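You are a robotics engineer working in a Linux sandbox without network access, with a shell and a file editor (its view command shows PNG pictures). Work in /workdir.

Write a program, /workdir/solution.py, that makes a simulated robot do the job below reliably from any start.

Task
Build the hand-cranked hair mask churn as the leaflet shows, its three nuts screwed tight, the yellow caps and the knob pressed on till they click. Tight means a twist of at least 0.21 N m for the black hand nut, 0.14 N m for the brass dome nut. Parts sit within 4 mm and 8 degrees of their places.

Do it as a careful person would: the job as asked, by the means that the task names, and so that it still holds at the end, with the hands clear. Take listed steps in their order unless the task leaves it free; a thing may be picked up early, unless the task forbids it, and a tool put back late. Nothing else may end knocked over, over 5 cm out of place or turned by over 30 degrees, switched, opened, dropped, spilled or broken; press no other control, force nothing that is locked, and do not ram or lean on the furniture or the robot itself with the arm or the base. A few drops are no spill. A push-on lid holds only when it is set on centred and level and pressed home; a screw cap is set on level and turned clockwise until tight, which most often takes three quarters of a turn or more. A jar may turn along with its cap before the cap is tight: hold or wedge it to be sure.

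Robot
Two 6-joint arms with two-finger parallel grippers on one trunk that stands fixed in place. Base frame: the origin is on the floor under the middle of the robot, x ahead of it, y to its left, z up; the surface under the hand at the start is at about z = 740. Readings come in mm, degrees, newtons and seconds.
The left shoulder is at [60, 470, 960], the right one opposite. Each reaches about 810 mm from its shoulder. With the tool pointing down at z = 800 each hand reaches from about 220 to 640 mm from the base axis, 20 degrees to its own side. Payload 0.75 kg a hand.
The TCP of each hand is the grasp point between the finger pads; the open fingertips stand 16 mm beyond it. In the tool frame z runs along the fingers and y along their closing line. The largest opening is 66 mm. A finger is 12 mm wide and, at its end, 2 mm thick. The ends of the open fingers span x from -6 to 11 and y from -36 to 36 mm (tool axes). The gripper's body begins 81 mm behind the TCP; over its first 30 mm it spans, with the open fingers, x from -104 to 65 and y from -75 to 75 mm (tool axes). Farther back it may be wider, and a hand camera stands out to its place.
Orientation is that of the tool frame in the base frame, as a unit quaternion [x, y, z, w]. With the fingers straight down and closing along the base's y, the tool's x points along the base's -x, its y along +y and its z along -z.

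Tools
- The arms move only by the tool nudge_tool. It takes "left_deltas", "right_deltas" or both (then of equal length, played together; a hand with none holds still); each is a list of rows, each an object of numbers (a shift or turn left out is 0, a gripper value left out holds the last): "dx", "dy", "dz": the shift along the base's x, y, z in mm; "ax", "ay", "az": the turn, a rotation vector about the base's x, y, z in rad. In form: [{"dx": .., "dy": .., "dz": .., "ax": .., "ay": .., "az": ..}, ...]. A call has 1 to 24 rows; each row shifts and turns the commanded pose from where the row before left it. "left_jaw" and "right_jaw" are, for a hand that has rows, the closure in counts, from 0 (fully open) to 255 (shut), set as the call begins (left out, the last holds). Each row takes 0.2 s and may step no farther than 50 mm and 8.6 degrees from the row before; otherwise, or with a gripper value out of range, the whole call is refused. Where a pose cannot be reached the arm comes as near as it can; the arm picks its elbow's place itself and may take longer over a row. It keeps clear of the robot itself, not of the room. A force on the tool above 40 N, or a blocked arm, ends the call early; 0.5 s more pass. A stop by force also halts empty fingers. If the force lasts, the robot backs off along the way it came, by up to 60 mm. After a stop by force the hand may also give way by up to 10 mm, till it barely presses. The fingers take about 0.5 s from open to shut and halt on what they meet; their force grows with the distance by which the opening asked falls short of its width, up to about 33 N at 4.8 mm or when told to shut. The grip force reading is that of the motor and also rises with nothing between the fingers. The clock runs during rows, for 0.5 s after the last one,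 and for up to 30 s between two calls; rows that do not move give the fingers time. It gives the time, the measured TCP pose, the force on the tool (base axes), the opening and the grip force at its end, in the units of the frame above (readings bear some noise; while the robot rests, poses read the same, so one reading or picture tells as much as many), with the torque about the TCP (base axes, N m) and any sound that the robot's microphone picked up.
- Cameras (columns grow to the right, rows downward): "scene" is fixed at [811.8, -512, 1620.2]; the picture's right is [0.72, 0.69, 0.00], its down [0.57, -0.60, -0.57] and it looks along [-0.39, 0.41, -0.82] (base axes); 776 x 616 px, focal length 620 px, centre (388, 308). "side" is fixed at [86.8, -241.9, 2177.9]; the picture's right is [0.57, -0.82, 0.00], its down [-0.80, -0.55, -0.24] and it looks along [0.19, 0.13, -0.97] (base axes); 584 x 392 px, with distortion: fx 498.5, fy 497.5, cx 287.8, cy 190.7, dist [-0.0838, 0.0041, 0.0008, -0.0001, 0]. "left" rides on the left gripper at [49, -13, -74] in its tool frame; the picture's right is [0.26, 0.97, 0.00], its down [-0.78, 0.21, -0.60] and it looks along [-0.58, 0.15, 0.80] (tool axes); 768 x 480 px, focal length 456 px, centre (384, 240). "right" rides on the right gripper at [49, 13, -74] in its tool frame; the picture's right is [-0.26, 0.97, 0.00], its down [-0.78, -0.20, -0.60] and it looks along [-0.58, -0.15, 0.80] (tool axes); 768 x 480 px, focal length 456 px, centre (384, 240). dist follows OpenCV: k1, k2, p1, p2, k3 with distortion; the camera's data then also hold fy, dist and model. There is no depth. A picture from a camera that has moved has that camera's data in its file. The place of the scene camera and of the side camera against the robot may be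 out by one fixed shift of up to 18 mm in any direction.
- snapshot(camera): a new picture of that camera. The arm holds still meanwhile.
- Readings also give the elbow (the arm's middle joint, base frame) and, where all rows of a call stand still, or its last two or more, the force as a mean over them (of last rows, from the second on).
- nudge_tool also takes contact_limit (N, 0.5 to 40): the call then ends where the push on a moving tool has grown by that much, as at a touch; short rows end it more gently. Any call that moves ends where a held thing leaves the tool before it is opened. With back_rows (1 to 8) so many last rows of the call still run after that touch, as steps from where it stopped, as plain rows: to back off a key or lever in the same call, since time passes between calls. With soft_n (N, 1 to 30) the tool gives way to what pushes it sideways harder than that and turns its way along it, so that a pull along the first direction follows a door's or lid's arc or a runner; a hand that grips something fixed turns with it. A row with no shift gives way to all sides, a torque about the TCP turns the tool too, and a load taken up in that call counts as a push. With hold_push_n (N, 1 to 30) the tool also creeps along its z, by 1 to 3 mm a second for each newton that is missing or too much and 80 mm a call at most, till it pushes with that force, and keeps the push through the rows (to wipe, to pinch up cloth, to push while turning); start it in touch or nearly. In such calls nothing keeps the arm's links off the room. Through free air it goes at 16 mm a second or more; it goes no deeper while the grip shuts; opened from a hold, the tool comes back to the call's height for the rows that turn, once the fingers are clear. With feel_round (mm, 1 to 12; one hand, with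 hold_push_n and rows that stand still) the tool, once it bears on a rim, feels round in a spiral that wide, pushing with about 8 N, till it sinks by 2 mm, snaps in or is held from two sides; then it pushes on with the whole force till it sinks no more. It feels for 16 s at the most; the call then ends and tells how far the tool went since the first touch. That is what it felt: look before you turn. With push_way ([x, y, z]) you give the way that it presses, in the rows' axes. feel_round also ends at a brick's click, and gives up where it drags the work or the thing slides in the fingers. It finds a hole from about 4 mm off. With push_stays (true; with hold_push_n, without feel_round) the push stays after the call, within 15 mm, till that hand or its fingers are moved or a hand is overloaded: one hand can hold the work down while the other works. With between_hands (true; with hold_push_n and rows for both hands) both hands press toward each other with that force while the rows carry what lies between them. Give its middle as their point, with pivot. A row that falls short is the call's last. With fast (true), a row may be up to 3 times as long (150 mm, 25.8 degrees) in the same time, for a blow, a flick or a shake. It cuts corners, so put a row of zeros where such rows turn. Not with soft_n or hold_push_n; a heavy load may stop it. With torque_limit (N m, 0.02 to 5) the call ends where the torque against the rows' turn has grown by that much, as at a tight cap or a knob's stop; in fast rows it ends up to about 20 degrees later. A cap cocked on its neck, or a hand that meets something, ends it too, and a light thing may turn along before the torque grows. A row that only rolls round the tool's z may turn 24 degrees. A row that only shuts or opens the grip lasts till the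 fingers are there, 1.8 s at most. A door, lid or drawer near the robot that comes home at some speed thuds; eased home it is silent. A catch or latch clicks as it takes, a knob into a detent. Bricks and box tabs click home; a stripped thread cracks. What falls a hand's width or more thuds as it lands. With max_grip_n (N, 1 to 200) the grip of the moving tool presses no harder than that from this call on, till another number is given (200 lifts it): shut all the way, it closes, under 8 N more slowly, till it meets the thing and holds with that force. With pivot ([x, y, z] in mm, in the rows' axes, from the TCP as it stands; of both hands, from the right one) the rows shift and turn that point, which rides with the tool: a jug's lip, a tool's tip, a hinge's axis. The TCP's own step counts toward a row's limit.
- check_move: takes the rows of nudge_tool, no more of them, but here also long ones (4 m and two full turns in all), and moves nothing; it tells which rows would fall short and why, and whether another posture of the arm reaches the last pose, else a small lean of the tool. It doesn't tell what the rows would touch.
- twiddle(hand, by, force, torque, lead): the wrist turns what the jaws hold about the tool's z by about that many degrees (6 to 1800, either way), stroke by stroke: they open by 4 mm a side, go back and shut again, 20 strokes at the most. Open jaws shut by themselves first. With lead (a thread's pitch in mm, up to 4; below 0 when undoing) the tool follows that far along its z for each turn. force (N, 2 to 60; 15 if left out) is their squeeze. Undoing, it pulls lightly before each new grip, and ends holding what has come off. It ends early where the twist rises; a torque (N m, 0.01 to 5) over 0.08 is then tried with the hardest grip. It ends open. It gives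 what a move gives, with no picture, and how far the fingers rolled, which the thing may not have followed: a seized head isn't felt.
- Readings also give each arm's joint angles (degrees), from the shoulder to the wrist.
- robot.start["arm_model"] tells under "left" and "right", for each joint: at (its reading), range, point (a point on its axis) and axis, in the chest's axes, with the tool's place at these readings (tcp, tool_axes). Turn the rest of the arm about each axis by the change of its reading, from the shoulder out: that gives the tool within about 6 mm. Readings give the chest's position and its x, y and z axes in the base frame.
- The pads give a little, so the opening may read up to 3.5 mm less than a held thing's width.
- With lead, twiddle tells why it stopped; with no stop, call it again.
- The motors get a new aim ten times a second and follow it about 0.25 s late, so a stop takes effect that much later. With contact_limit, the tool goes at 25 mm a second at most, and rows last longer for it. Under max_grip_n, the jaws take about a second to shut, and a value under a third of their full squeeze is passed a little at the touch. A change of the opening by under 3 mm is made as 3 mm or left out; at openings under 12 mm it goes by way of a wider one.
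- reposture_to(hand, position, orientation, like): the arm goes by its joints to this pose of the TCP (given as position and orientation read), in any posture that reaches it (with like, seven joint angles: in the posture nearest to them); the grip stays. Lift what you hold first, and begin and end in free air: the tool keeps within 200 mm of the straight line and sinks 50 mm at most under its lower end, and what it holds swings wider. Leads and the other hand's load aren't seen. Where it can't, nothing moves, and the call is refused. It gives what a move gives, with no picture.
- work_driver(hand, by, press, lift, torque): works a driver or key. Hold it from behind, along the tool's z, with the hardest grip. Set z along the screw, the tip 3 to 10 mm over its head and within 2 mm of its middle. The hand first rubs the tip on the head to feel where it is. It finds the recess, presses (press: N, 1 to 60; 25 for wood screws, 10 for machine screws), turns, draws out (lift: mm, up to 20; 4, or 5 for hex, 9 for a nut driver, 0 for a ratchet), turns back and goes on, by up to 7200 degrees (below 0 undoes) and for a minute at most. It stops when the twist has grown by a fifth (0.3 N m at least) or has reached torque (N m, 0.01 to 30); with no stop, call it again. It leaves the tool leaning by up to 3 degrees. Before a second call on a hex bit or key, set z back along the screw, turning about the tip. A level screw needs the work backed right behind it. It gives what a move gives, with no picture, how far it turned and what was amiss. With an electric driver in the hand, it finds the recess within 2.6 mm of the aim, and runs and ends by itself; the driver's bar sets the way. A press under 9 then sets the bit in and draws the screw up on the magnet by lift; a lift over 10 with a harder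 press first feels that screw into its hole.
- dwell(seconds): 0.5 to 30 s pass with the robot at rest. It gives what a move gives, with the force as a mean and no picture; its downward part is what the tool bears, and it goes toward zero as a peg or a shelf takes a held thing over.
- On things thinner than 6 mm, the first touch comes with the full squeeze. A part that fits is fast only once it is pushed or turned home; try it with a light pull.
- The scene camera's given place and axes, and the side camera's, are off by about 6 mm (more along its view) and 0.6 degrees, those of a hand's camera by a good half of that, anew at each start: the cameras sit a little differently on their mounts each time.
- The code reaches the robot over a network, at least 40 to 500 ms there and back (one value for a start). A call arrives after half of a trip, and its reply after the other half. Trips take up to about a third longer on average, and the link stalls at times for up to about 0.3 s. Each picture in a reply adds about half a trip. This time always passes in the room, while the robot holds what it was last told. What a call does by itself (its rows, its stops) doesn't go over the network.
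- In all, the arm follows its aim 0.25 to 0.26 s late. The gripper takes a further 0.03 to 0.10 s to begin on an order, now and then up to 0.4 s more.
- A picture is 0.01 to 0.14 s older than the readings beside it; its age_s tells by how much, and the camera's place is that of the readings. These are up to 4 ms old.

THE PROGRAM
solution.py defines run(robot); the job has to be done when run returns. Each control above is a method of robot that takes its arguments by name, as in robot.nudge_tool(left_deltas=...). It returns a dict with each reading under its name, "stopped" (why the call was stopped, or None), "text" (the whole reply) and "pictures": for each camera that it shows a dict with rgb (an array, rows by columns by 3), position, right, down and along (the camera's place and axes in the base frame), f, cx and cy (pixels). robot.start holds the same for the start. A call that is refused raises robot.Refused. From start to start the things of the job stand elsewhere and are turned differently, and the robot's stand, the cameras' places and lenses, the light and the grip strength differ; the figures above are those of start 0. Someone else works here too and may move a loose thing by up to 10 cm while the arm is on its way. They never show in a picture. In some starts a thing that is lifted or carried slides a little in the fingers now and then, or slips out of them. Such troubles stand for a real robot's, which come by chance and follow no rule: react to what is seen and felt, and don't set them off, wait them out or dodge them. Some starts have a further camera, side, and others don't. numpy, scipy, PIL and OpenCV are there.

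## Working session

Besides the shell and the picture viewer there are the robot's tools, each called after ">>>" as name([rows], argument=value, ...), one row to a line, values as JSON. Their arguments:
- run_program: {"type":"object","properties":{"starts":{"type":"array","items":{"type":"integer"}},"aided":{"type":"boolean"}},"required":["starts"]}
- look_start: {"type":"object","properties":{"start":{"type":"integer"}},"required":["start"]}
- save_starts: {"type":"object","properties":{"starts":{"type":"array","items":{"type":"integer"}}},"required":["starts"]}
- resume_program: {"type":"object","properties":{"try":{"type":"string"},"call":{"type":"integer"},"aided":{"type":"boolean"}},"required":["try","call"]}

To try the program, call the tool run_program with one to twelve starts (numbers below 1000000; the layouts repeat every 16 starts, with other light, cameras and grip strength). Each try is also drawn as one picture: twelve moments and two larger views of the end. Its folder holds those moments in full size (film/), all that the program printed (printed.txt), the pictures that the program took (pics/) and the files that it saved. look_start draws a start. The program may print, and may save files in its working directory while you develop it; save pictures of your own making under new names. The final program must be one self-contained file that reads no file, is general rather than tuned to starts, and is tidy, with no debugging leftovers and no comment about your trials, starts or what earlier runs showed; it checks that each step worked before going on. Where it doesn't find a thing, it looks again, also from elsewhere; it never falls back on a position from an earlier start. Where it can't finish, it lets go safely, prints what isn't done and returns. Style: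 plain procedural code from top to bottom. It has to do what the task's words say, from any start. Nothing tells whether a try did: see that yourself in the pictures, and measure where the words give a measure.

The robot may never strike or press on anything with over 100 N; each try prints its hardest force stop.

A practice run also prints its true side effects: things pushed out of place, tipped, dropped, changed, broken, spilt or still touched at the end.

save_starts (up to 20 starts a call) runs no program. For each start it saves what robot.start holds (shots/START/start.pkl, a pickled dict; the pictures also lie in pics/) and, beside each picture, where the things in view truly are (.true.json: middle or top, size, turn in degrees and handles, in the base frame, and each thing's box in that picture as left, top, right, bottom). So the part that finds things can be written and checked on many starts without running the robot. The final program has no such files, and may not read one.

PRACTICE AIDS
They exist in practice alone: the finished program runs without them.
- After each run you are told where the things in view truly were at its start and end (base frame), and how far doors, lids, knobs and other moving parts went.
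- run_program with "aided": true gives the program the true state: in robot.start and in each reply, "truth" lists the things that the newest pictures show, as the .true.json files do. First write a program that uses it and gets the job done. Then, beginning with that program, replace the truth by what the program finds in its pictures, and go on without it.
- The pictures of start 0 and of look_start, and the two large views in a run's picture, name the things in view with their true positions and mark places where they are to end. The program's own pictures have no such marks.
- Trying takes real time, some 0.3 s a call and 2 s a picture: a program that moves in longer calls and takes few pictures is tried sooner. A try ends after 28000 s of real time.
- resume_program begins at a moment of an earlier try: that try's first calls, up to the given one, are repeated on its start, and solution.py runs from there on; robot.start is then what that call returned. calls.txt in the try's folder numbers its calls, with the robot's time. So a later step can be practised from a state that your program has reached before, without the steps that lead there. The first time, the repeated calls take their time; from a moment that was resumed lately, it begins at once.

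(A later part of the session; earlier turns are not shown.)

```bash
cd /workdir; cat src/s9_building.py src/sa_steps.py src/sb_main.py
```

```text
# ---------------------------------------------------------------- moving the churn within reach

STUD_TOPS, AXLE_TOP = [(-105, 0, 120), (105, 0, 120)], (-45, 0, 171)


def stretch(T, points, hands):
    """For poses of the base, the longest way from the nearest shoulder to the wrist of an upright hand over one of some points."""
    wrists = apply(T, np.array(points) + [0, 0, HAND + 20])
    return np.min([norm(wrists - SHOULDER[hand]) for hand in hands], 0).max(-1)


def between(A, B, share):
    return twist(share * untwist(B @ inverse(A), A[:3, 3]), A[:3, 3]) @ A


def base_site(points, hands):
    """The pose to which the base can be slid, clear of the loose parts, that brings some of its points best within reach."""
    T = things['base']['T']
    H = grown(heights([part for key, part in things.items() if key not in built()]), 6)
    if 'bridge' not in built():
        H = np.maximum(H, heights([dict(things['bridge'], solids=[solid(box(130, 82), 0, 8)])]))
    blocked = ((H > MAT + 1) | (floor(MAP) < MAT)) & (np.abs((MAP - T[:2, 3]) @ T[:2, :2]) > [127, 67]).any(-1)
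    sole = thinned(block([-125, -65, 0], [125, 65, 0], 9), 1)
    askew = wrap(heading(T) - heading(things['mat']['T']), np.pi)
    turns = [0, -askew / 2, -askew, -askew - 10 * DEG, -askew + 10 * DEG]
    moves = np.stack(np.meshgrid(np.arange(-120, 41, 4.), np.arange(-300, 301, 4.), turns), -1).reshape(-1, 3)

    def along(moves, t):
        return pose(rot_z(heading(T) + t * moves[:, 2]), T[:3, 3] + t * moves * [1, 1, 0])

    ends = along(moves, 1)
    far = np.max([np.minimum(*(stretch(ends, [top], [hand]) for top in STUD_TOPS)) for hand in SIDE], 0)
    cost = np.maximum(stretch(ends, points, hands), 562) + .2 * np.maximum(far - 650, 0)
    moves = moves[np.argsort(cost + .03 * norm(moves[:, :2]) + 40 * np.abs(askew + moves[:, 2]))]
    for batch in np.array_split(moves, len(moves) // 500):
        for t in np.linspace(1, 0, 12, endpoint=False):
            batch = batch[~blocked[cells(apply(along(batch, t), sole))].any(1)]
        if len(batch):
            return along(batch, 1)[0]
    return T


def plan_slide(goal):
    """What it costs to slide the base to a goal, and for each hand the part and the grasp: a stud, or the nut on it."""
    start, total, grips = things['base']['T'], 0, {}
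    for hand, side in SIDE.items():
        stud = max(apply(start, STUD_TOPS), key=lambda point: side * point[1])
        key = next((key for key in ('nut', 'nut 2') if key in built() and norm(middle(things[key]) - stud) < 20), 'base')
        G, own = grasps(things[key]['name'], np.arange(-10, 51, 5))
        T = things[key]['T'] @ G
        cost = own + np.where(norm(T[:, :2, 3] - stud[:2]) < 30, 0, np.inf) + grip_costs(hand, T, things[key], apart(key), 40)
        move_churn(goal @ inverse(start))
        cost += grip_costs(hand, things[key]['T'] @ G, things[key], apart(key), 40)
        move_churn(start @ inverse(goal))
        total += cost.min() / 4
        grips[hand] = key, G[cost.argmin()]
    return total, grips


def carry_base(stages):
    """Lifts the base, which both hands hold, off the mat, takes it through stages of motions, and sets it down."""
    tools, lag = {hand: arms[hand]['T'] for hand in SIDE}, dict(left=7 * UP, right=7 * UP)
    for motions in stages:
        for _ in range(3):
            aims = {hand: shifted(motions @ tools[hand], 13 * UP) for hand in SIDE}
            through = follow({hand: joints_for(hand, shifted(aims[hand], lag[hand])) for hand in SIDE}, rest=2, touching=True, may_stop=True)
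            miss = {hand: (aims[hand][-1] - arms[hand]['T'])[:3, 3] for hand in SIDE}
            if not through or max(map(norm, miss.values())) < 3:
                break
            motions, lag = motions[-1:], {hand: lag[hand] + .7 * miss[hand] for hand in SIDE}
    ends = {hand: shifted(arms[hand]['T'], UP * (tools[hand] - arms[hand]['T'])[2, 3]) for hand in SIDE}
    follow({hand: [joints_for(hand, ends[hand])] for hand in SIDE}, pace=3, rest=1, may_stop=True)
    return tools


def slide_base(goal):
    """Moves the base to a goal with both hands."""
    cost, grips = plan_slide(goal)
    if cost == np.inf:
        raise Trouble('the base cannot be gripped')
    park('right')
    for hand, (key, grasp) in grips.items():
        T = things[key]['T'] @ grasp
        travel(hand, vantage(hand, T, T[:3, 3], 20), jaw=66)
        need_churn(look(hand))
        close_in(hand, things[key]['T'] @ grasp, opening(things[key]['name']))
    send({hand: [row([0])] for hand in SIDE}, jaw=0, max_grip_n=200)
    if any(abs(arms[hand]['width'] + 1 - HOLDS[things[key]['name']][0][4]) > 3.2 for hand, (key, _) in grips.items()):
        raise Trouble('the base is not between the fingers')
    start = things['base']['T']
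    count = int(norm(apply(goal, STUD_TOPS) - apply(start, STUD_TOPS)).max() / 6) + 2
    motions = np.array([between(start, goal, k / count) @ inverse(start) for k in range(count + 1)])
    tools = carry_base([motions[:1], motions[1:]])
    was, now = (np.array([T[:3, 3] * [1, 1, 0] for T in poses]) for poses in (tools.values(), [arms[hand]['T'] for hand in SIDE]))
    angle = np.arctan2(*(now[0] - now[1])[1::-1]) - np.arctan2(*(was[0] - was[1])[1::-1])
    move_churn(twist(np.r_[(now - was).mean(0), UP * angle], was.mean(0)))
    for hand, (key, _) in grips.items():
        set_jaw(hand, opening(things[key]['name']) + 6)
    for hand in SIDE:
        T = arms[hand]['T']
        travel(hand, vantage(hand, T, T[:3, 3], 20), jaw=66)
        check_churn(look(hand))
# ---------------------------------------------------------------- building

# The leaflet's steps: the kind of part, its seat on the base (x, y, z, yaw in degrees), the kind of part that it goes on,
# and how far above its seat it meets that.
STEPS = (('pot', (25, 0, 18, 0), 'base', 5), ('bar', (25, 0, 21.7, 0), 'base', 66),
         ('paddle', (5, 0, 34, 0), 'bar', 28), ('paddle', (45, 0, 34, 0), 'bar', 28),
         ('sleeve', (-105, 0, 18, 0), 'base', 102), ('sleeve', (105, 0, 18, 0), 'base', 102),
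         ('bridge', (0, 0, 100, 0), 'base', 37),
         ('nut', (105, 0, 108, 0), 'base', 12), ('nut', (-105, 0, 108, 0), 'base', 12),
         ('collar', (-45, 0, 108, 0), 'base', 63), ('bush', (5, 0, 101.5, 0), 'paddle', 33), ('bush', (45, 0, 101.5, 0), 'paddle', 33),
         ('gear', (5, 0, 116, 90), 'paddle', 21), ('gear', (45, 0, 116, 0), 'paddle', 21),
         ('cap', (5, 0, 129, 0), 'paddle', 8), ('cap', (45, 0, 129, 0), 'paddle', 8),
         ('big gear', (-45, 0, 116, 0), 'base', 55), ('crank', (-45, 0, 150, 90), 'big gear', 21),
         ('dome nut', (-45, 0, 162, 0), 'base', 9), ('knob', (-45, 45, 159, 0), 'crank', 17))
# How far above their seats squares or teeth meet, and the steps in degrees by which the part is turned there till it drops in.
TURNS = {'gear': (13, 6), 'big gear': (12, 4), 'crank': (10, 4)}
# The twist to which nuts are tightened, how far above their seats their threads begin, and how far the wrist swings to either side.
TIGHT, THREAD, SWING = {'nut': .3, 'dome nut': .22}, 7, 150 * DEG
# The light grip with which nuts are run down, and the twist at which they count as snug.
RUNNING = {'nut': (12, .12), 'dome nut': (19, .1)}


def nearest_built(name, seat):
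    return min((key for key in built() if things[key]['name'] == name), key=lambda key: norm((things[key]['seat'] - seat)[:3, 3]))


def goal_on(host, seat):
    """Where a seat is, going by where the part is that carries it."""
    return things[host]['T'] @ inverse(things[host]['seat']) @ seat


def plan_step(name, seat, rise):
    """The cheapest way to bring a loose part of a kind to a seat: its cost, its legs and the part's key."""
    goals = turned(things['base']['T'] @ seat, KINDS[name]['period'])
    tilts = np.zeros(1) if name in TIGHT else np.arange(-50, 51, 5)
    plans = [(*plan_fetch(key, part['T'], goals, rise, tilts), key) for key, part in things.items()
             if part['name'] == name and key not in built()]
    return min(plans, key=lambda plan: plan[0])


def bring_within_reach(name, seat, rise):
    """Slides the base towards one arm where that makes a step much easier; gives the plan for the step."""
    start, plan, gain = things['base']['T'], plan_step(name, seat, rise), 1.5 if name in TIGHT else 4.5
    best = plan[0] - gain, None
    for hand in SIDE if max(leg[0] for leg in plan[1]) > gain + 1 else ():
        site = base_site([seat[:3, 3] + 10 * UP], [hand])
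        if norm(apply(site, STUD_TOPS) - apply(start, STUD_TOPS)).max() > 8 and (cost := plan_slide(site)[0]) < best[0]:
            move_churn(site @ inverse(start))
            best = min(best, (cost + plan_step(name, seat, rise)[0], site), key=lambda way: way[0])
            move_churn(start @ inverse(site))
    if best[1] is None:
        return plan
    slide_base(best[1])
    return plan_step(name, seat, rise)


def centre_base():
    """Slides the base to where both arms reach it best."""
    points = [AXLE_TOP, *STUD_TOPS]
    site, now = base_site(points, SIDE), stretch(things['base']['T'], points, SIDE)
    if now > 575 and stretch(site, points, SIDE) < now - 4:
        slide_base(site)


def fetch(name, seat, rise):
    """Takes up a loose part of a kind; gives the hand, and the seat turned as the part is to come on it."""
    for key in [key for key, part in things.items() if part['name'] == name and part.get('unsure')]:
        check_ends(key)
    cost, legs, key = bring_within_reach(name, seat, rise)
    if cost == np.inf:
        raise Trouble(f'no hand can bring the {key} to its place')
    for leg in legs:
        _, hand, grasp, goal = leg
        pick(key, hand, grasp)
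        if leg is not legs[-1]:
            set_down(hand, goal)
    return hand, inverse(things['base']['T']) @ goal


def watch(hand):
    """Lets the free hand look at the churn and the held part, and takes the churn to lie against that part as it shows."""
    key, helper = arms[hand]['held'], other(hand)
    stud = max(apply(things['base']['T'], STUD_TOPS), key=lambda point: point[1] * SIDE[helper])
    for view in views_of(helper, [(stud, 80)], 210, 25):
        if check_churn(view):
            seen = refined([view], things[key], apart(key), [3, 3, 3, .02, .02, .02], CLOSE)
            if seen['share'] > .4:
                move_churn(things[key]['T'] @ inverse(seen['T']))


def aim(hand, host, seat, entry):
    """Looks at the host and the held part, and lines that up just above where they meet; gives the goal."""
    arm, goal = arms[hand], goal_on(host, seat)
    blind = arm['held'] == 'bridge'
    if not blind:
        for view in close_views(hand, goal @ at(0, 0, entry + 20) @ inverse(arm['grip']), apply(goal, [0, 0, entry]), 15):
            check_grip(view)
            if check_churn(view) and check_play(view, host):
                break
        else:
            need_churn(view)
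            raise Trouble(f'the {host} is not in its place')
    travel(hand, goal_on(host, seat) @ at(0, 0, entry + 24) @ inverse(arm['grip']))
    for _ in range(5):
        hover(hand, goal_on(host, seat), entry + 8)
        view = look(hand)
        if not check_grip(view):
            raise Trouble(f'it is unclear how the {arm["held"]} lies in the fingers')
        if blind:
            watch(hand)
        else:
            check_churn(view, again=True)
        goal = goal_on(host, seat)
        if aside(hand, goal) < .9 and height(hand, goal) > entry + 2 and lean(inverse(goal) @ held_pose(hand)) < 1.5 * DEG:
            break
    return goal


def shift_to(hand, goal, within):
    """Draws the held part, with what it sits on, close to a goal; tells whether it followed."""
    T, beyond = goal @ inverse(arms[hand]['grip']), np.zeros(3)
    for _ in range(4):
        if aside(hand, goal) > within:
            go(hand, shifted(T, beyond), rest=1, touching=True)
            beyond += np.clip((T - arms[hand]['T'])[:3, 3], -2.5, 2.5)
    return aside(hand, goal) < within + 1.3


def rub(hand, goal, rim):
    """Lowers the held part past the level of a rim while the waist and the wrist, which stick least, lead it round in circles."""
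    t = np.linspace(0, 1, 24)[:, None]
    line = pose(goal[:3, :3], apply(goal, UP * ((1 - t) * max(height(hand, goal), rim) + t * (rim - 4))))
    circles = np.sqrt(4 * t * (1 - t)) * np.cos(t * [25, 0, 0, 0, 25, 17] - [0, 0, 0, 0, np.pi / 2, 0]) * [.2, 0, 0, 0, .5, .5] * DEG
    follow({hand: joints_for(hand, line @ inverse(arms[hand]['grip'])) + circles}, touching=True)


def enter(hand, goal, rim, level):
    """Lowers the held part past a rim to a level, and rubs it round if it stays on that rim; tells whether it got there."""
    if not lower(hand, goal, level):
        rub(hand, goal, rim)
    return lower(hand, goal, level)


def mesh(hand, goal, place):
    """Lowers a part with a square or teeth, turning it to and fro till it drops in, and then turns it as its place is turned."""
    arm = arms[hand]
    level, step = TURNS[things[arm['held']]['name']]
    lower(hand, goal, level + 3)
    if arm['held'] != 'big gear':
        enter(hand, goal, level, level - 6)
    for count in (1, -1, 2, -2, 3, -3, 0):
        if lower(hand, goal, level - 6):
            break
        nudge(hand, UP * 4)
        go(hand, goal @ at(0, 0, level - 1, count * step * DEG) @ inverse(arm['grip']), touching=True)
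    if not lower(hand, goal, level - 6) or not lower(hand, goal, .5):
        return False
    turn_to(hand, place)
    return True


def turn_to(hand, place):
    """Turns the held part about its axis, with the gears that it drives, as its place is turned."""
    askew = wrap(heading(place) - heading(held_pose(hand)))
    if abs(askew) > 3 * DEG:
        go(hand, held_pose(hand) @ at(0, 0, 0, askew) @ inverse(arms[hand]['grip']), touching=True)


def press(hand):
    """Presses the held part home; tells whether it clicked."""
    T = arms[hand]['T']
    sounds.clear()
    for force in (24, 33, 48, 62):
        bear(hand, T, force)
        if any('snap' in sound or 'click' in sound for sound in sounds):
            return True
    return False


def seat_bridge(hand, goal):
    """Brings the bridge, which is over the paddles, onto both studs and presses it down, since it jams there when tilted."""
    lower(hand, goal, 25)
    rub(hand, goal, 20)
    lower(hand, goal, .5)
    if height(hand, goal) < 8:
        bear(hand, arms[hand]['T'], 24)
    return height(hand, goal) < 2


def settle(hand, goal, seat, entry):
    """Brings the held part from above its goal into its seat, a nut onto its thread; tells whether it got there."""
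    name, place = things[arms[hand]['held']]['name'], things['base']['T'] @ seat
    end = THREAD if name in TIGHT else .5
    if not enter(hand, goal, entry, max(entry - 6, end)):
        return False
    if name in TURNS:
        return mesh(hand, goal, place)
    if name == 'bridge':
        return seat_bridge(hand, goal)
    if name == 'bush':
        lower(hand, place, 9.5)
        shift_to(hand, place @ at(0, 0, 9.5), .9)
        return enter(hand, place, 6.5, end)
    if not lower(hand, goal, end) or name in ('cap', 'knob') and not press(hand):
        return False
    if name == 'paddle':
        return shift_to(hand, place @ at(0, 0, 1.5), 1.1)
    if name in ('bar', 'knob'):
        shift_to(hand, place @ at(0, 0, -1.5 if name == 'knob' else 1.5), 1.1)
    if name in TIGHT:
        bear(hand, arms[hand]['T'], 3)
        roll(hand, SWING, torque_limit=.15)
    return True


def clearance(key, seat):
    """How far a part is above a seat."""
    return (inverse(things['base']['T'] @ seat) @ things[key]['T'])[2, 3]


def over_nut(hand, key):
    """The upright pose in which a hand, with its wrist swung back, grips a nut."""
    T = pose(DOWN, things[key]['T'][:3, 3] + 20 * UP)
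    return T @ at(0, 0, 0, -SWING - joints_for(hand, T)[5])


def tighten(hand, key, seat):
    """Turns a nut that sits on its thread with a light grip, stroke by stroke, till it is snug, and then tight with a hard grip."""
    arm, name = arms[hand], things[key]['name']
    width, snug, tight = HOLDS[name][0][4] + 9, False, False
    for _ in range(24):
        things[key]['T'] = seated(key, seat) @ at(0, 0, np.clip(clearance(key, seat), 0, THREAD + 1))
        if norm((over_nut(hand, key) - arm['T'])[:3, 3] / [3.5, 3.5, 10]) > 1:
            travel(hand, shifted(over_nut(hand, key), UP * 22), jaw=width)
        roll(hand, -SWING)
        view = look(hand)
        need_churn(view)
        if not check_part([view], key, [1, 1, 1.5, .005, .005, .15], (0, -2.5, 2.5)):
            things[key]['lost'] = True
            raise Trouble(f'the {key} is not on its thread')
        miss = (over_nut(hand, key) - arm['T'])[:3, 3]
        if norm(miss[:2]) > 2.2 or abs(miss[2]) > 2.7 or lean(arm['T']) < 178 * DEG:
            close_in(hand, over_nut(hand, key), width)
        set_jaw(hand, 0, max_grip_n=200 if snug else RUNNING[name][0])
        if snug:
            tight = arm['width'] > width - 12 and not roll(hand, arm['q'][5] + 35 * DEG, pace=1.5, torque_limit=TIGHT[name])
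        nearly = clearance(key, seat) < .5
        snug = not snug and not roll(hand, 0 if nearly else SWING, pace=10 if nearly else 16, torque_limit=RUNNING[name][1])
        set_jaw(hand, width)
        if tight:
            return
    raise Trouble(f'the {key} does not get tight')


def steep(hand, point):
    """A hand's pose, turned about a point if need be so that its camera looks well down."""
    T = arms[hand]['T']
    sight = (T @ arms[hand]['mount'])[:3, 2]
    return twist(np.r_[0, 0, 0, unit(np.cross(UP, sight)) * max(np.arccos(-sight[2]) - 62 * DEG, 0)], point) @ T


def shows_well(view, key):
    """Tells whether a part fits a view closely and other parts hide less than two thirds of it."""
    part = things[key]
    return part['share'] > .45 and 3 * len(outline(view, part, apart(key))['uv']) > len(outline(view, part)['uv'])


def verify(hand, key, seat):
    """Looks, from several sides if need be, whether a part that was let go sits in its seat, and enters it as built."""
    things[key]['T'], seen = seated(key, seat), None
    point, name = middle(things[key]), things[key]['name']
    for view in close_views(hand, steep(hand, point), point, min(things[key]['size'], 40)):
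        things[key]['seat'] = seat
        check_churn(view)
        if check_part([view], key, [2, 2, 1.5, .015, .015, .06], (0, -2.5, 3, 6)) and shows_well(view, key):
            seen = things[key]['T']
            off = inverse(seated(key, seat)) @ seen
            if off[2, 3] < 3 and norm(off[:2, 3]) < 4 and lean(off) < 6 * DEG:
                snap(key)
                for movable in {key, 'crank'} & {*built()}:
                    check_play(view, movable)
                return
        things[key].update(T=seated(key, seat), seat=None)
    things[key]['lost'] = seen is None
    if seen is not None:
        things[key].update(T=seen, placed=things[key]['placed'] if name in TIGHT else None)
    raise Trouble(f'the {key} does not sit in its place')


def fouls(hand, goal):
    """Tells whether the fingers would meet something before the held part, as it now lies in them, is at a goal."""
    arm = arms[hand]
    return headroom(heights(apart(arm['held'])), goal @ inverse(arm['grip']), np.vstack(finger_corners(CLAW, arm['width']))) < -4


def put_on(name, seat, host, entry):
    """Fetches a part and leaves it in its seat; gives the hand, the part's key and the seat turned as the part is."""
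    hand, seat = fetch(name, seat, entry + 25)
    key = arms[hand]['held']
    for x, y in ((0, 0), (0, 0), (1.2, 0), (-1.2, 0), (0, 1.2), (0, -1.2)):
        goal = aim(hand, host, seat @ at(x, y, 0), entry) @ at(-x, -y, 0)
        if settle(hand, goal, seat, entry):
            let_go(hand)
            return hand, key, seat
        nudge(hand, UP * (entry + 15 - height(hand, goal)), pace=8)
        if fouls(hand, goal):
            break
    raise Trouble(f'the {key} does not go into its place')


def install(name, place, host_name, entry):
    """Does one step of the leaflet; a part that was placed in an earlier attempt is only tightened and looked at."""
    seat = at(*place[:3], place[3] * DEG)
    host = nearest_built(host_name, seat)
    started = [part['placed'] for key, part in things.items() if part.get('placed') and key not in built()]
    hand, key, seat = started[0] if started else put_on(name, seat, host, entry)
    things[key]['placed'] = hand, key, seat
    park(other(hand))
    if name in TIGHT:
        tighten(hand, key, seat)
    verify(hand, key, seat)
    if name == 'bush':
        snap(host)


def plan_halt(hand):
    """A free place on the table where a hand can lay down what it holds, or else the place that it came from."""
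    arm = arms[hand]
    part = things[arm['held']]
    upright = [turned(spot, 0) for spot in free_spots(part, np.eye(3), [hand])]
    goals = upright if lean(held_pose(hand)) < 40 * DEG else halts(part, held_pose(hand))
    goals = np.vstack([*goals, [part['home']]])
    costs = grip_costs(hand, goals @ inverse(arm['grip']), dict(part, T=goals[0]), apart(arm['held']), 30)
    return goals[np.r_[costs[:-1], 100].argmin()]


def free_hands():
    """Stands what is held on the table, and takes both hands clear."""
    for hand, arm in arms.items():
        if arm['held']:
            set_down(hand, plan_halt(hand))
        elif arm['width'] < 60:
            set_jaw(hand, min(arm['width'] + 14, 66))
        park(hand)


def recover():
    """Frees both hands, and finds anew what is not known to be where it was."""
    if things.get('base', {}).get('lost'):
        search_churn()
    free_hands()
    for key in [key for key, part in things.items() if part.get('lost')]:
        search(key, middle(things[key]))
# ---------------------------------------------------------------- the job

ATTEMPTS = 6


def persist(action, *arguments):
    """Tries an action again, after putting things right, when it does not work out."""
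    for attempt in range(ATTEMPTS):
        try:
            if attempt:
                recover()
            return action(*arguments)
        except Exception as trouble:
            print(f'Trouble: {trouble}.')
            reason = trouble
    raise reason


def run(robot):
    global link
    link = robot
    start_arms()
    left = list(STEPS)
    try:
        persist(survey)
        persist(centre_base)
        while left:
            persist(install, *left[0])
            del left[0]
    except Exception as trouble:
        print(f'Giving up, since {trouble}. Not built on: {", ".join(step[0] for step in left)}.')
    for _ in range(3):
        try:
            free_hands()
            break
        except Exception as trouble:
            print(f'Trouble: {trouble}.')
    if not left:
        print('The churn is built.')
```

```bash
cd /workdir; sed -n 268,278p src/s7_planning.py; sed -n 1,22p src/s8_handling.py; cat dev/ed.py; cat dev/t_bar.py | head -40
```

```text
            break
    if best[2] is None:
        raise Trouble(f'the {hand} hand has no place to look from')
    return best[2]


def close_views(hand, near, point, radius):
    """One view after another of what lies round a point: first from near, then from either side."""
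    for spin in (0, -35, 35):
        travel(hand, vantage(hand, twist(np.r_[0, 0, 0, UP * spin * DEG], point) @ near, point, radius), jaw=66)
        yield look(hand)
# ---------------------------------------------------------------- looking round

# Points to look at, for the left hand and mirrored for the right, each with the tool's yaw in degrees.
SURVEY = ((330, 430, 15), (330, 270, 15), (330, 100, 15), (450, 20, -20), (500, 0, 100), (560, 120, 50), (570, 280, 15),
          (570, 440, 15), (440, 360, -50), (430, 230, 110))


def views_of(hand, sights, distance, least=0):
    views = []
    for point, yaw in sights:
        T = sighting(hand, point, yaw, distance, least)
        if T is not None:
            travel(hand, T, jaw=66)
            views.append(look(hand))
    return views


def table_sights(hand, yaw_by=0):
    return [(np.array([x, y * SIDE[hand], MAT]), yaw + yaw_by) for x, y, yaw in SURVEY]


def survey():
def sub(path, old, new, count=1):
    path='/workdir/src/'+path if not path.startswith('/') else path
    s=open(path).read()
    assert old in s, (path, old[:70])
    open(path,'w').write(s.replace(old,new,count))
def cut(path, start, end, new):
    path='/workdir/src/'+path if not path.startswith('/') else path
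    s=open(path).read()
    i=s.index(start); j=s.index(end,i) if end else len(s)
    open(path,'w').write(s[:i]+new+s[j:])
S1,S2,S3,S4,S5,S6,S7,S8,S9,SA,SB='s1_geometry.py s2_shapes.py s3_pictures.py s4_arms.py s5_survey.py s6_finding.py s7_planning.py s8_handling.py s9_building.py sa_steps.py sb_main.py'.split()
from lib import *
import re
ims=[]
for run in sys.argv[1:]:
    text=open(f'/workdir/runs/{run}/log.txt').read()
    calls=sorted({int(m) for m in re.findall(r'^(\d+) part (?:bar|paddle)',text,re.M)})
    L=looks(run)
    for l in L:
        if l['call'] not in calls: continue
        v=restore(l)
        if 'bar' not in built() or 'sleeve' in built() or 'sleeve 2' in built(): continue
        for k,p in things.items():
            if p['name']=='paddle' and p.get('placed') and k not in built(): p['seat']=p['placed'][2]
        if arms[l['hand']]['held']: check_grip(v)
        if not check_churn(v): continue
        b=things['bar']; n=len(outline(v,b,apart('bar'))['uv']); out=[]
        if not n: continue
        for spread,spins in (([1.5,1.5,.1,.003,.003,.04],()),([1.5,1.5,.1,.003,.003,.04],SWINGS['bar'])):
            things['bar']=b; ok=check_part([v],'bar',spread,swings=spins); P=inverse(things['base']['T'])@things['bar']['T']
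            out.append(f"{ok} {things['bar']['share']:.2f} pins {apply(P,[[-20,0,0],[20,0,0]])[:,:2].ravel().round(1)}")
        print(run,l['call'],n,*out,flush=True)
        if run=='040_start54' and l['call']==179: ims.append(draw(v,[p for k,p in things.items() if k in ('bar','pot','paddle','base')],scale=2))
grid(ims,1)
```

```bash
cd /workdir; cat src/s4_arms.py src/s5_survey.py
```

```text
# ---------------------------------------------------------------- arms

SIDE = {'left': 1, 'right': -1}
SHOULDER = {hand: np.array([60, 470. * side, 960]) for hand, side in SIDE.items()}
UPPER_ARM, FOREARM, HAND = np.array([59.55, 0, 300]), 300., 199.8
DOWN = np.diag([-1., 1, -1])
RUN_UP = np.array([.3, .9, .5, .4, .4, .3]) * DEG
STIFFNESS = np.array([2, 5.3, 3.5, 1.2, 2.1, 1]) * 1000 / DEG
MOUNT = {hand: pose(rot_z(165.1 * DEG * side) @ rot_y(36.6 * DEG) @ rot_z(-90 * DEG), [48.7, -12.8 * side, -74.4])
         for hand, side in SIDE.items()}
FINGER = np.array([[8.42, 0, 15.37], [8.32, 1.5, 15.77], [-1.33, -.15, 15], [-.79, 1.5, 14],
                   [18.12, 6.5, -38.07], [19.32, 25.3, -38.77], [-19.67, 4.9, -35.83], [-13.19, 19, -40.95]])
KNUCKLE = np.array([[x, y, z] for x, z in ((19, -38), (28.5, -49), (31.5, -60), (-24, -45), (-24, -75), (20, -72)) for y in (5, 34)])
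arms, things, sounds = {}, {}, []


def chain(hand, q):
    """The tool's pose as the robot reckons it from joint angles q, with a point on each joint's axis and the axes."""
    waist = rot_z(q[0])
    upper = waist @ rot_y(q[1])
    fore = upper @ rot_y(q[2])
    rolled = fore @ rot_z(q[3])
    tool = rolled @ rot_y(q[4]) @ rot_z(q[5])
    elbow = SHOULDER[hand] + upper @ UPPER_ARM
    wrist = elbow + fore[:, 2] * FOREARM
    return (pose(tool, wrist + tool[:, 2] * HAND), np.array([SHOULDER[hand], SHOULDER[hand], elbow, wrist, wrist, wrist]),
            np.array([UP, waist[:, 1], waist[:, 1], fore[:, 2], rolled[:, 1], tool[:, 2]]))


def solve_chain(hand, T):
    """The joint angles for one pose or many, with the arm stretched out towards those that lie too far."""
    w = T[..., :3, 3] - T[..., :3, 2] * HAND - SHOULDER[hand]
    upper, crook = norm(UPPER_ARM), np.arctan2(UPPER_ARM[0], UPPER_ARM[2])
    bend = np.arccos(np.clip((norm(w) ** 2 - upper ** 2 - FOREARM ** 2) / (2 * upper * FOREARM), -1, 1))
    waist = np.arctan2(w[..., 1], w[..., 0])
    lift = np.arctan2(norm(w[..., :2]), w[..., 2]) - np.arctan2(FOREARM * np.sin(bend), upper + FOREARM * np.cos(bend)) - crook
    M = rot_y(-lift - bend - crook) @ rot_z(-waist) @ T[..., :3, :3]
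    return np.stack([waist, lift, bend + crook, np.arctan2(M[..., 1, 2], M[..., 0, 2]), lean(M),
                     np.arctan2(M[..., 2, 1], -M[..., 2, 0])], -1)


def set_errors(hand, errors):
    """An arm's error figures are six offsets of its joints' readings and a twist of its shoulder."""
    arms[hand].update(errors=errors, offsets=errors[:6], stand=twist(errors[6:], SHOULDER[hand]))


def tool_at(hand, q):
    """The tool's true pose at joint readings q."""
    return arms[hand]['stand'] @ chain(hand, q + arms[hand]['offsets'])[0]


def joints_for(hand, T):
    """The joint readings at which the tool truly is at T."""
    return solve_chain(hand, inverse(arms[hand]['stand']) @ T) - arms[hand]['offsets']


def note(reply):
    """Takes the readings of a reply in."""
    for hand, side in SIDE.items():
        read = chain(hand, np.delete(reply[hand + '_joint angles'], 2) * DEG * [-side, 1, 1, -side, 1, -side])[0]
        q = solve_chain(hand, shifted(read, (reply[hand + '_position'] - read[:3, 3]) / 2))
        arms[hand].update(q=q, T=tool_at(hand, q), width=reply[hand + '_width'], force=np.array(reply[hand + '_contact_force']))
    sounds.extend(line for line in reply['text'].splitlines() if line.startswith('heard'))
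    return reply


def row(step):
    return dict(zip(('dx', 'dy', 'dz', 'ax', 'ay', 'az'), map(float, step)))


def send(rows, jaw=None, **options):
    """Plays the rows of one hand or both and tells whether they were played to their end; notices when a held part is gone."""
    if jaw is not None:
        options.update({hand + '_jaw': int(np.clip(round(255 * (1 - jaw / 66)), 0, 255)) for hand in rows})
    for first in range(0, max(map(len, rows.values())), 24):
        try:
            reply = note(link.nudge_tool(**{hand + '_deltas': rows[hand][first:first + 24] for hand in rows}, **options))
        except link.Refused:
            return False
        for hand in rows:
            arm = arms[hand]
            if arm['held'] and (arm['width'] < 1 or 'left the tool' in (reply['stopped'] or '')):
                key = arm['held']
                arm.update(held=None, slack=np.zeros(6))
                things[key].update(T=held_pose(hand), lost=True)
                raise Trouble(f'the {key} has slipped out of the {hand} hand')
        if reply['stopped'] or 'out of reach' in reply['text']:
            return False
    return True


def held_pose(hand):
    return arms[hand]['T'] @ arms[hand]['grip']


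def in_place(hand, rows, **options):
    """Plays rows that leave the aims of all joints but the last as they are."""
    arm = arms[hand]
    aim = arm['q'] + arm['slack']
    through = send({hand: rows}, **options)
    arm['slack'] = np.r_[(aim - arm['q'])[:5], 0]
    return through


def set_jaw(hand, width, **options):
    in_place(hand, [row([0])], jaw=width, **options)


def friction(hand, q):
    """How far each joint trails its aim; at the shoulder that grows with the reach."""
    wrist = chain(hand, q)[1][3]
    return np.array([.15, .1 + .0016 * norm((wrist - SHOULDER[hand])[:2]), .42, .18, .25, .1]) * DEG


def aim_for(hand, q):
    """The pose that has to be commanded for the joints to sag to the readings q."""
    T, points, axes = chain(hand, q)
    levers = (np.cross(UP, apply(T, [0, 0, -100]) - points) * axes).sum(1)
    return chain(hand, q - levers * np.array([0, .65, .52, 2, 1.3, 0]) * DEG / 300)[0]


def rows_along(hand, path, pace):
    """The rows that lead an arm through a list of joint readings, each joint's aim ahead by what its friction takes."""
    q, slack = arms[hand]['q'], arms[hand]['slack']
    aim, lead, rows = aim_for(hand, q + slack), np.clip(slack / friction(hand, q), -1, 1), []
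    for goal in path:
        travel = norm(tool_at(hand, goal)[:3, 3] - tool_at(hand, q)[:3, 3])
        count = int(max(travel / pace, np.abs((goal - q) * [1, 1, 1, 1, 1, .7]).sum() / (7.5 * DEG))) + 1
        step = (goal - q) / count
        for _ in range(count):
            q, lead = q + step, np.clip(lead + step / (.08 * DEG), -1, 1)
            T = aim_for(hand, q + friction(hand, q) * lead)
            move = np.r_[T[:3, 3] - aim[:3, 3], turn_vector(T[:3, :3] @ aim[:3, :3].T)]
            pieces = int(max(norm(move[:3]) / 48, norm(move[3:]) / (8.4 * DEG))) + 1
            rows += [row(move / pieces)] * pieces
            aim = T
    return rows, friction(hand, q) * lead


def follow(paths, pace=30., rest=0, touching=False, may_stop=False, **options):
    """Leads one arm or both along paths of joint readings, and keeps track of how far their aims lie from where they are."""
    plans = {hand: rows_along(hand, path, pace) for hand, path in paths.items()}
    length = max(len(rows) for rows, _ in plans.values()) + rest
    through = send({hand: rows + [row([0])] * (length - len(rows)) for hand, (rows, _) in plans.items()}, **options)
    for hand, (_, lead) in plans.items():
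        arms[hand]['slack'] = through * (lead + touching * (paths[hand][-1] - arms[hand]['q']))
    if not through and not may_stop:
        raise Trouble(f'the {" or ".join(paths)} hand was stopped on its way')
    return through


def straight(hand, start, end, step=25.):
    """Joint angles along the straight way between two poses."""
    move = untwist(end @ inverse(start), start[:3, 3])
    count = int(max(norm(move[:3]) / step, norm(move[3:]) / (7 * DEG))) + 1
    return [joints_for(hand, twist(move * k / count, start[:3, 3]) @ start) for k in range(1, count + 1)]


def go(hand, T, **options):
    follow({hand: straight(hand, arms[hand]['T'], T)}, **options)


def nudge(hand, way, **options):
    go(hand, shifted(arms[hand]['T'], way), **options)


def roll(hand, to, pace=23, **options):
    """Turns the last joint alone to a reading, by pace degrees a row; tells whether it got there."""
    arm = arms[hand]
    angle = to - arm['q'][5]
    count = int(abs(angle) / (pace * DEG)) + 1
    step = aim_for(hand, arm['q'] + arm['slack'])[:3, 2] * angle / count
    return in_place(hand, [row([0, 0, 0, *step])] * count, **options)


def line_up(hand, T, way, points, within, run_up):
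    """Brings the tool to T, with each joint's friction taken up in the sense in which it turns to go on along a way.

    It comes again, making up for the mean of its misses, while some points of the tool lie farther than within from their lines.
    """
    arm, q = arms[hand], joints_for(hand, T)
    start = q - run_up * RUN_UP * np.sign(joints_for(hand, shifted(T, 10 * way)) - q)
    for count in range(1, 7):
        path = straight(hand, arm['T'], tool_at(hand, start)) + list(np.linspace(start, q, 4 * run_up + 1)) + [q]
        follow({hand: path}, pace=16)
        miss = apply(T, points) - apply(arm['T'], points)
        if norm(np.cross(miss, way)).max() < within and np.abs(miss @ way).max() < 3:
            break
        arm['slack'] = arm['slack'] + (1 - 1 / count) * (q - arm['q'])


def bear(hand, T, force):
    """Aims the tool at T, and beyond by as much as its joints give under a straight downward push with that force."""
    q = joints_for(hand, T)
    read, points, axes = chain(hand, q)
    torques = (np.cross(apply(read, [0, 0, 12]) - points, -force * UP) * axes).sum(1)
    follow({hand: [q + torques / STIFFNESS]}, pace=max(5, force / 3), rest=3, touching=True, may_stop=True)


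def finger_corners(corners, width):
    return [(corners + [0, width / 2, 0]) * [1, side, 1] for side in (-1, 1)]


def look(hand):
    return make_view(hand, link.snapshot(camera=hand)['pictures'][hand])


def make_view(hand, picture):
    arm = arms[hand]
    view = dict(image=cv2.GaussianBlur(np.float32(picture['rgb']), (0, 0), .8), f=picture['f'], hand=hand, q=arm['q'],
                centre=np.array([picture['cx'] - .5, picture['cy'] - .5]), tool=arm['T'], T=arm['T'] @ arm['mount'])
    mask_fingers(view, arm['width'])
    return view


def mask_fingers(view, width):
    """Marks the pixels of a view that the fingers leave free."""
    covered = np.zeros(view['image'].shape[:2], np.uint8)
    for corners in finger_corners(FINGER, width) + finger_corners(KNUCKLE, width):
        cv2.fillConvexPoly(covered, cv2.convexHull(np.int32(project(view, apply(view['tool'], corners)))), 1)
    view['free'] = cv2.dilate(covered, np.ones((9, 9))) == 0


def finger_outline(view):
    """The edge points, in the tool's frame, of the ends of the open fingers."""
    t, rows = np.linspace(.03, .97, 24)[:, None], []
    for corners in finger_corners(FINGER, 66):
        uv = project(view, corners)
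        hull = cv2.convexHull(np.float32(uv), returnPoints=False)[:, 0]
        for a, b in zip(hull, np.roll(hull, -1)):
            if min(a, b) < 4:
                points = (corners[a] + t * (corners[b] - corners[a]))[::1 if norm(uv[b] - uv[a]) > 20 else 8]
                rows.append(np.c_[points, np.tile(unit(uv[b] - uv[a])[::-1] * [1, -1], (len(points), 1))])
    rows = np.vstack(rows)
    rows = rows[in_picture(view, project(view, rows[:, :3])) & (rows[:, 2] > -22)]
    return dict(points=rows[:, :3], uv=project(view, rows[:, :3]), n=rows[:, 3:])


def fit_fingers(view, nominal):
    """Moves a view's camera till the fingers' outline lies where the picture turns bright; gives how well it does, and the pose."""
    spread = np.array([3, 3, 3, .005, .005, .005])
    for reach in (14, 10, 7, 5, 3, 2, 1.5, 1.5):
        line, span = finger_outline(view), int(2 * reach) + 2
        grey = profiles(view['image'], line['uv'], line['n'], span).mean(2)
        rise = np.maximum(grey[:, 2:] - grey[:, :-2], 0) ** 3 / (grey[:, :-2] + 8) + 1e-9
        offset = rise @ np.arange(1 - span, span) / rise.sum(1)
        eye = view['T'][:3, 3]
        A, so_far, x = -sensitivity(view, line, eye), untwist(view['T'] @ inverse(nominal), nominal[:3, 3]), np.zeros(6)
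        for _ in range(5):
            weight = 1 / (1 + ((offset - A @ x) / (.5 * reach)) ** 2)
            x = np.linalg.solve(A.T @ (A * weight[:, None]) + np.diag(spread ** -2), A.T @ (weight * offset) - so_far / spread ** 2)
        view['T'] = twist(x, eye) @ view['T']
    return np.mean(weight * np.log((grey[:, -1] + 8) / (grey[:, 0] + 8))), view['T']


def measure_mount(hand, views):
    """Finds where the camera sits on the hand from the open fingers, which are dark in all views."""
    image = np.max([view['image'] for view in views], 0)
    view = dict(views[0], image=image, free=np.ones(image.shape[:2], bool))
    fits = [fit_fingers(dict(view, T=shifted(MOUNT[hand], 4.5 * np.array(cell) - 9)), MOUNT[hand]) for cell in np.ndindex(5, 5, 5)]
    arms[hand]['mount'] = max(fits, key=lambda guess: guess[0])[1]


def start_arms():
    for hand in SIDE:
        arms[hand] = dict(mount=MOUNT[hand], slack=np.zeros(6), cast=np.zeros(2), held=None)
        set_errors(hand, np.zeros(12))
    note(link.start)
# ---------------------------------------------------------------- calibrating the arms

TABLE, MAT = 740., 748.
FLAT = np.array([30, 30, .05, .0005, .0005, .1])
ERROR_SPREAD = np.r_[np.array([.7, .5, .5, 2.2, 1.5, 2.5]) * DEG, 4, 2.5, 1.7, .005, .006, .003]
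VIEW_SPREAD = np.array([.4, .4, .4, .001, .001, .001])


def aim_view(view, residue=np.zeros(6)):
    """Sets a view's pose from its joint readings and the arm's present error figures."""
    view['tool'] = tool_at(view['hand'], view['q'])
    T = view['tool'] @ arms[view['hand']]['mount']
    view['T'] = twist(residue, T[:3, 3]) @ T


def calibrate(views, parts, reaches):
    """Adjusts the arms' error figures and the places of flat-standing parts till the outlines lie on the edges in all views."""
    first_view = 24 + 6 * len(parts)
    spread = np.concatenate([ERROR_SPREAD] * 2 + [FLAT] * len(parts) + [VIEW_SPREAD] * len(views))
    x = np.r_[arms['left']['errors'], arms['right']['errors'], np.zeros(len(spread) - 24)]
    for reach in reaches:
        H, g = np.diag(spread ** -2), -x / spread ** 2
        for j, view in enumerate(views):
            hand, eye = view['hand'], view['T'][:3, 3]
            _, points, axes = chain(hand, view['q'] + arms[hand]['offsets'])
            points, axes = np.vstack([points, [SHOULDER[hand]] * 3]), np.vstack([axes, np.eye(3)])
            carry = np.insert(np.c_[np.cross(axes, eye - points), axes], [6] * 3, np.eye(3, 6), 0).T
            for i, part in enumerate(parts):
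                line = outline(view, part, parts)
                if len(line['uv']) > 10:
                    offset, strength = seek(view, line, reach)
                    by_camera = -sensitivity(view, line, eye)
                    A = np.c_[by_camera @ carry, sensitivity(view, line, part['T'][:3, 3]), by_camera]
                    weight = strength * (1 + line['contour']) / (1 + (offset / reach) ** 2) ** 2 / (2 * reach ** 2)
                    k = np.r_[np.arange(12) + 12 * (hand == 'right'), np.arange(6) + 24 + 6 * i, np.arange(6) + first_view + 6 * j]
                    H[np.ix_(k, k)] += A.T @ (A * weight[:, None])
                    g[k] += A.T @ (weight * offset)
        step = np.linalg.solve(H, g)
        x += step
        set_errors('left', x[:12].copy())
        set_errors('right', x[12:24].copy())
        for part, change in zip(parts, step[24:].reshape(-1, 6)):
            part['T'] = twist(change, part['T'][:3, 3]) @ part['T']
        for view, residue in zip(views, x[first_view:].reshape(-1, 6)):
            aim_view(view, residue)
            view['residue'] = residue
```

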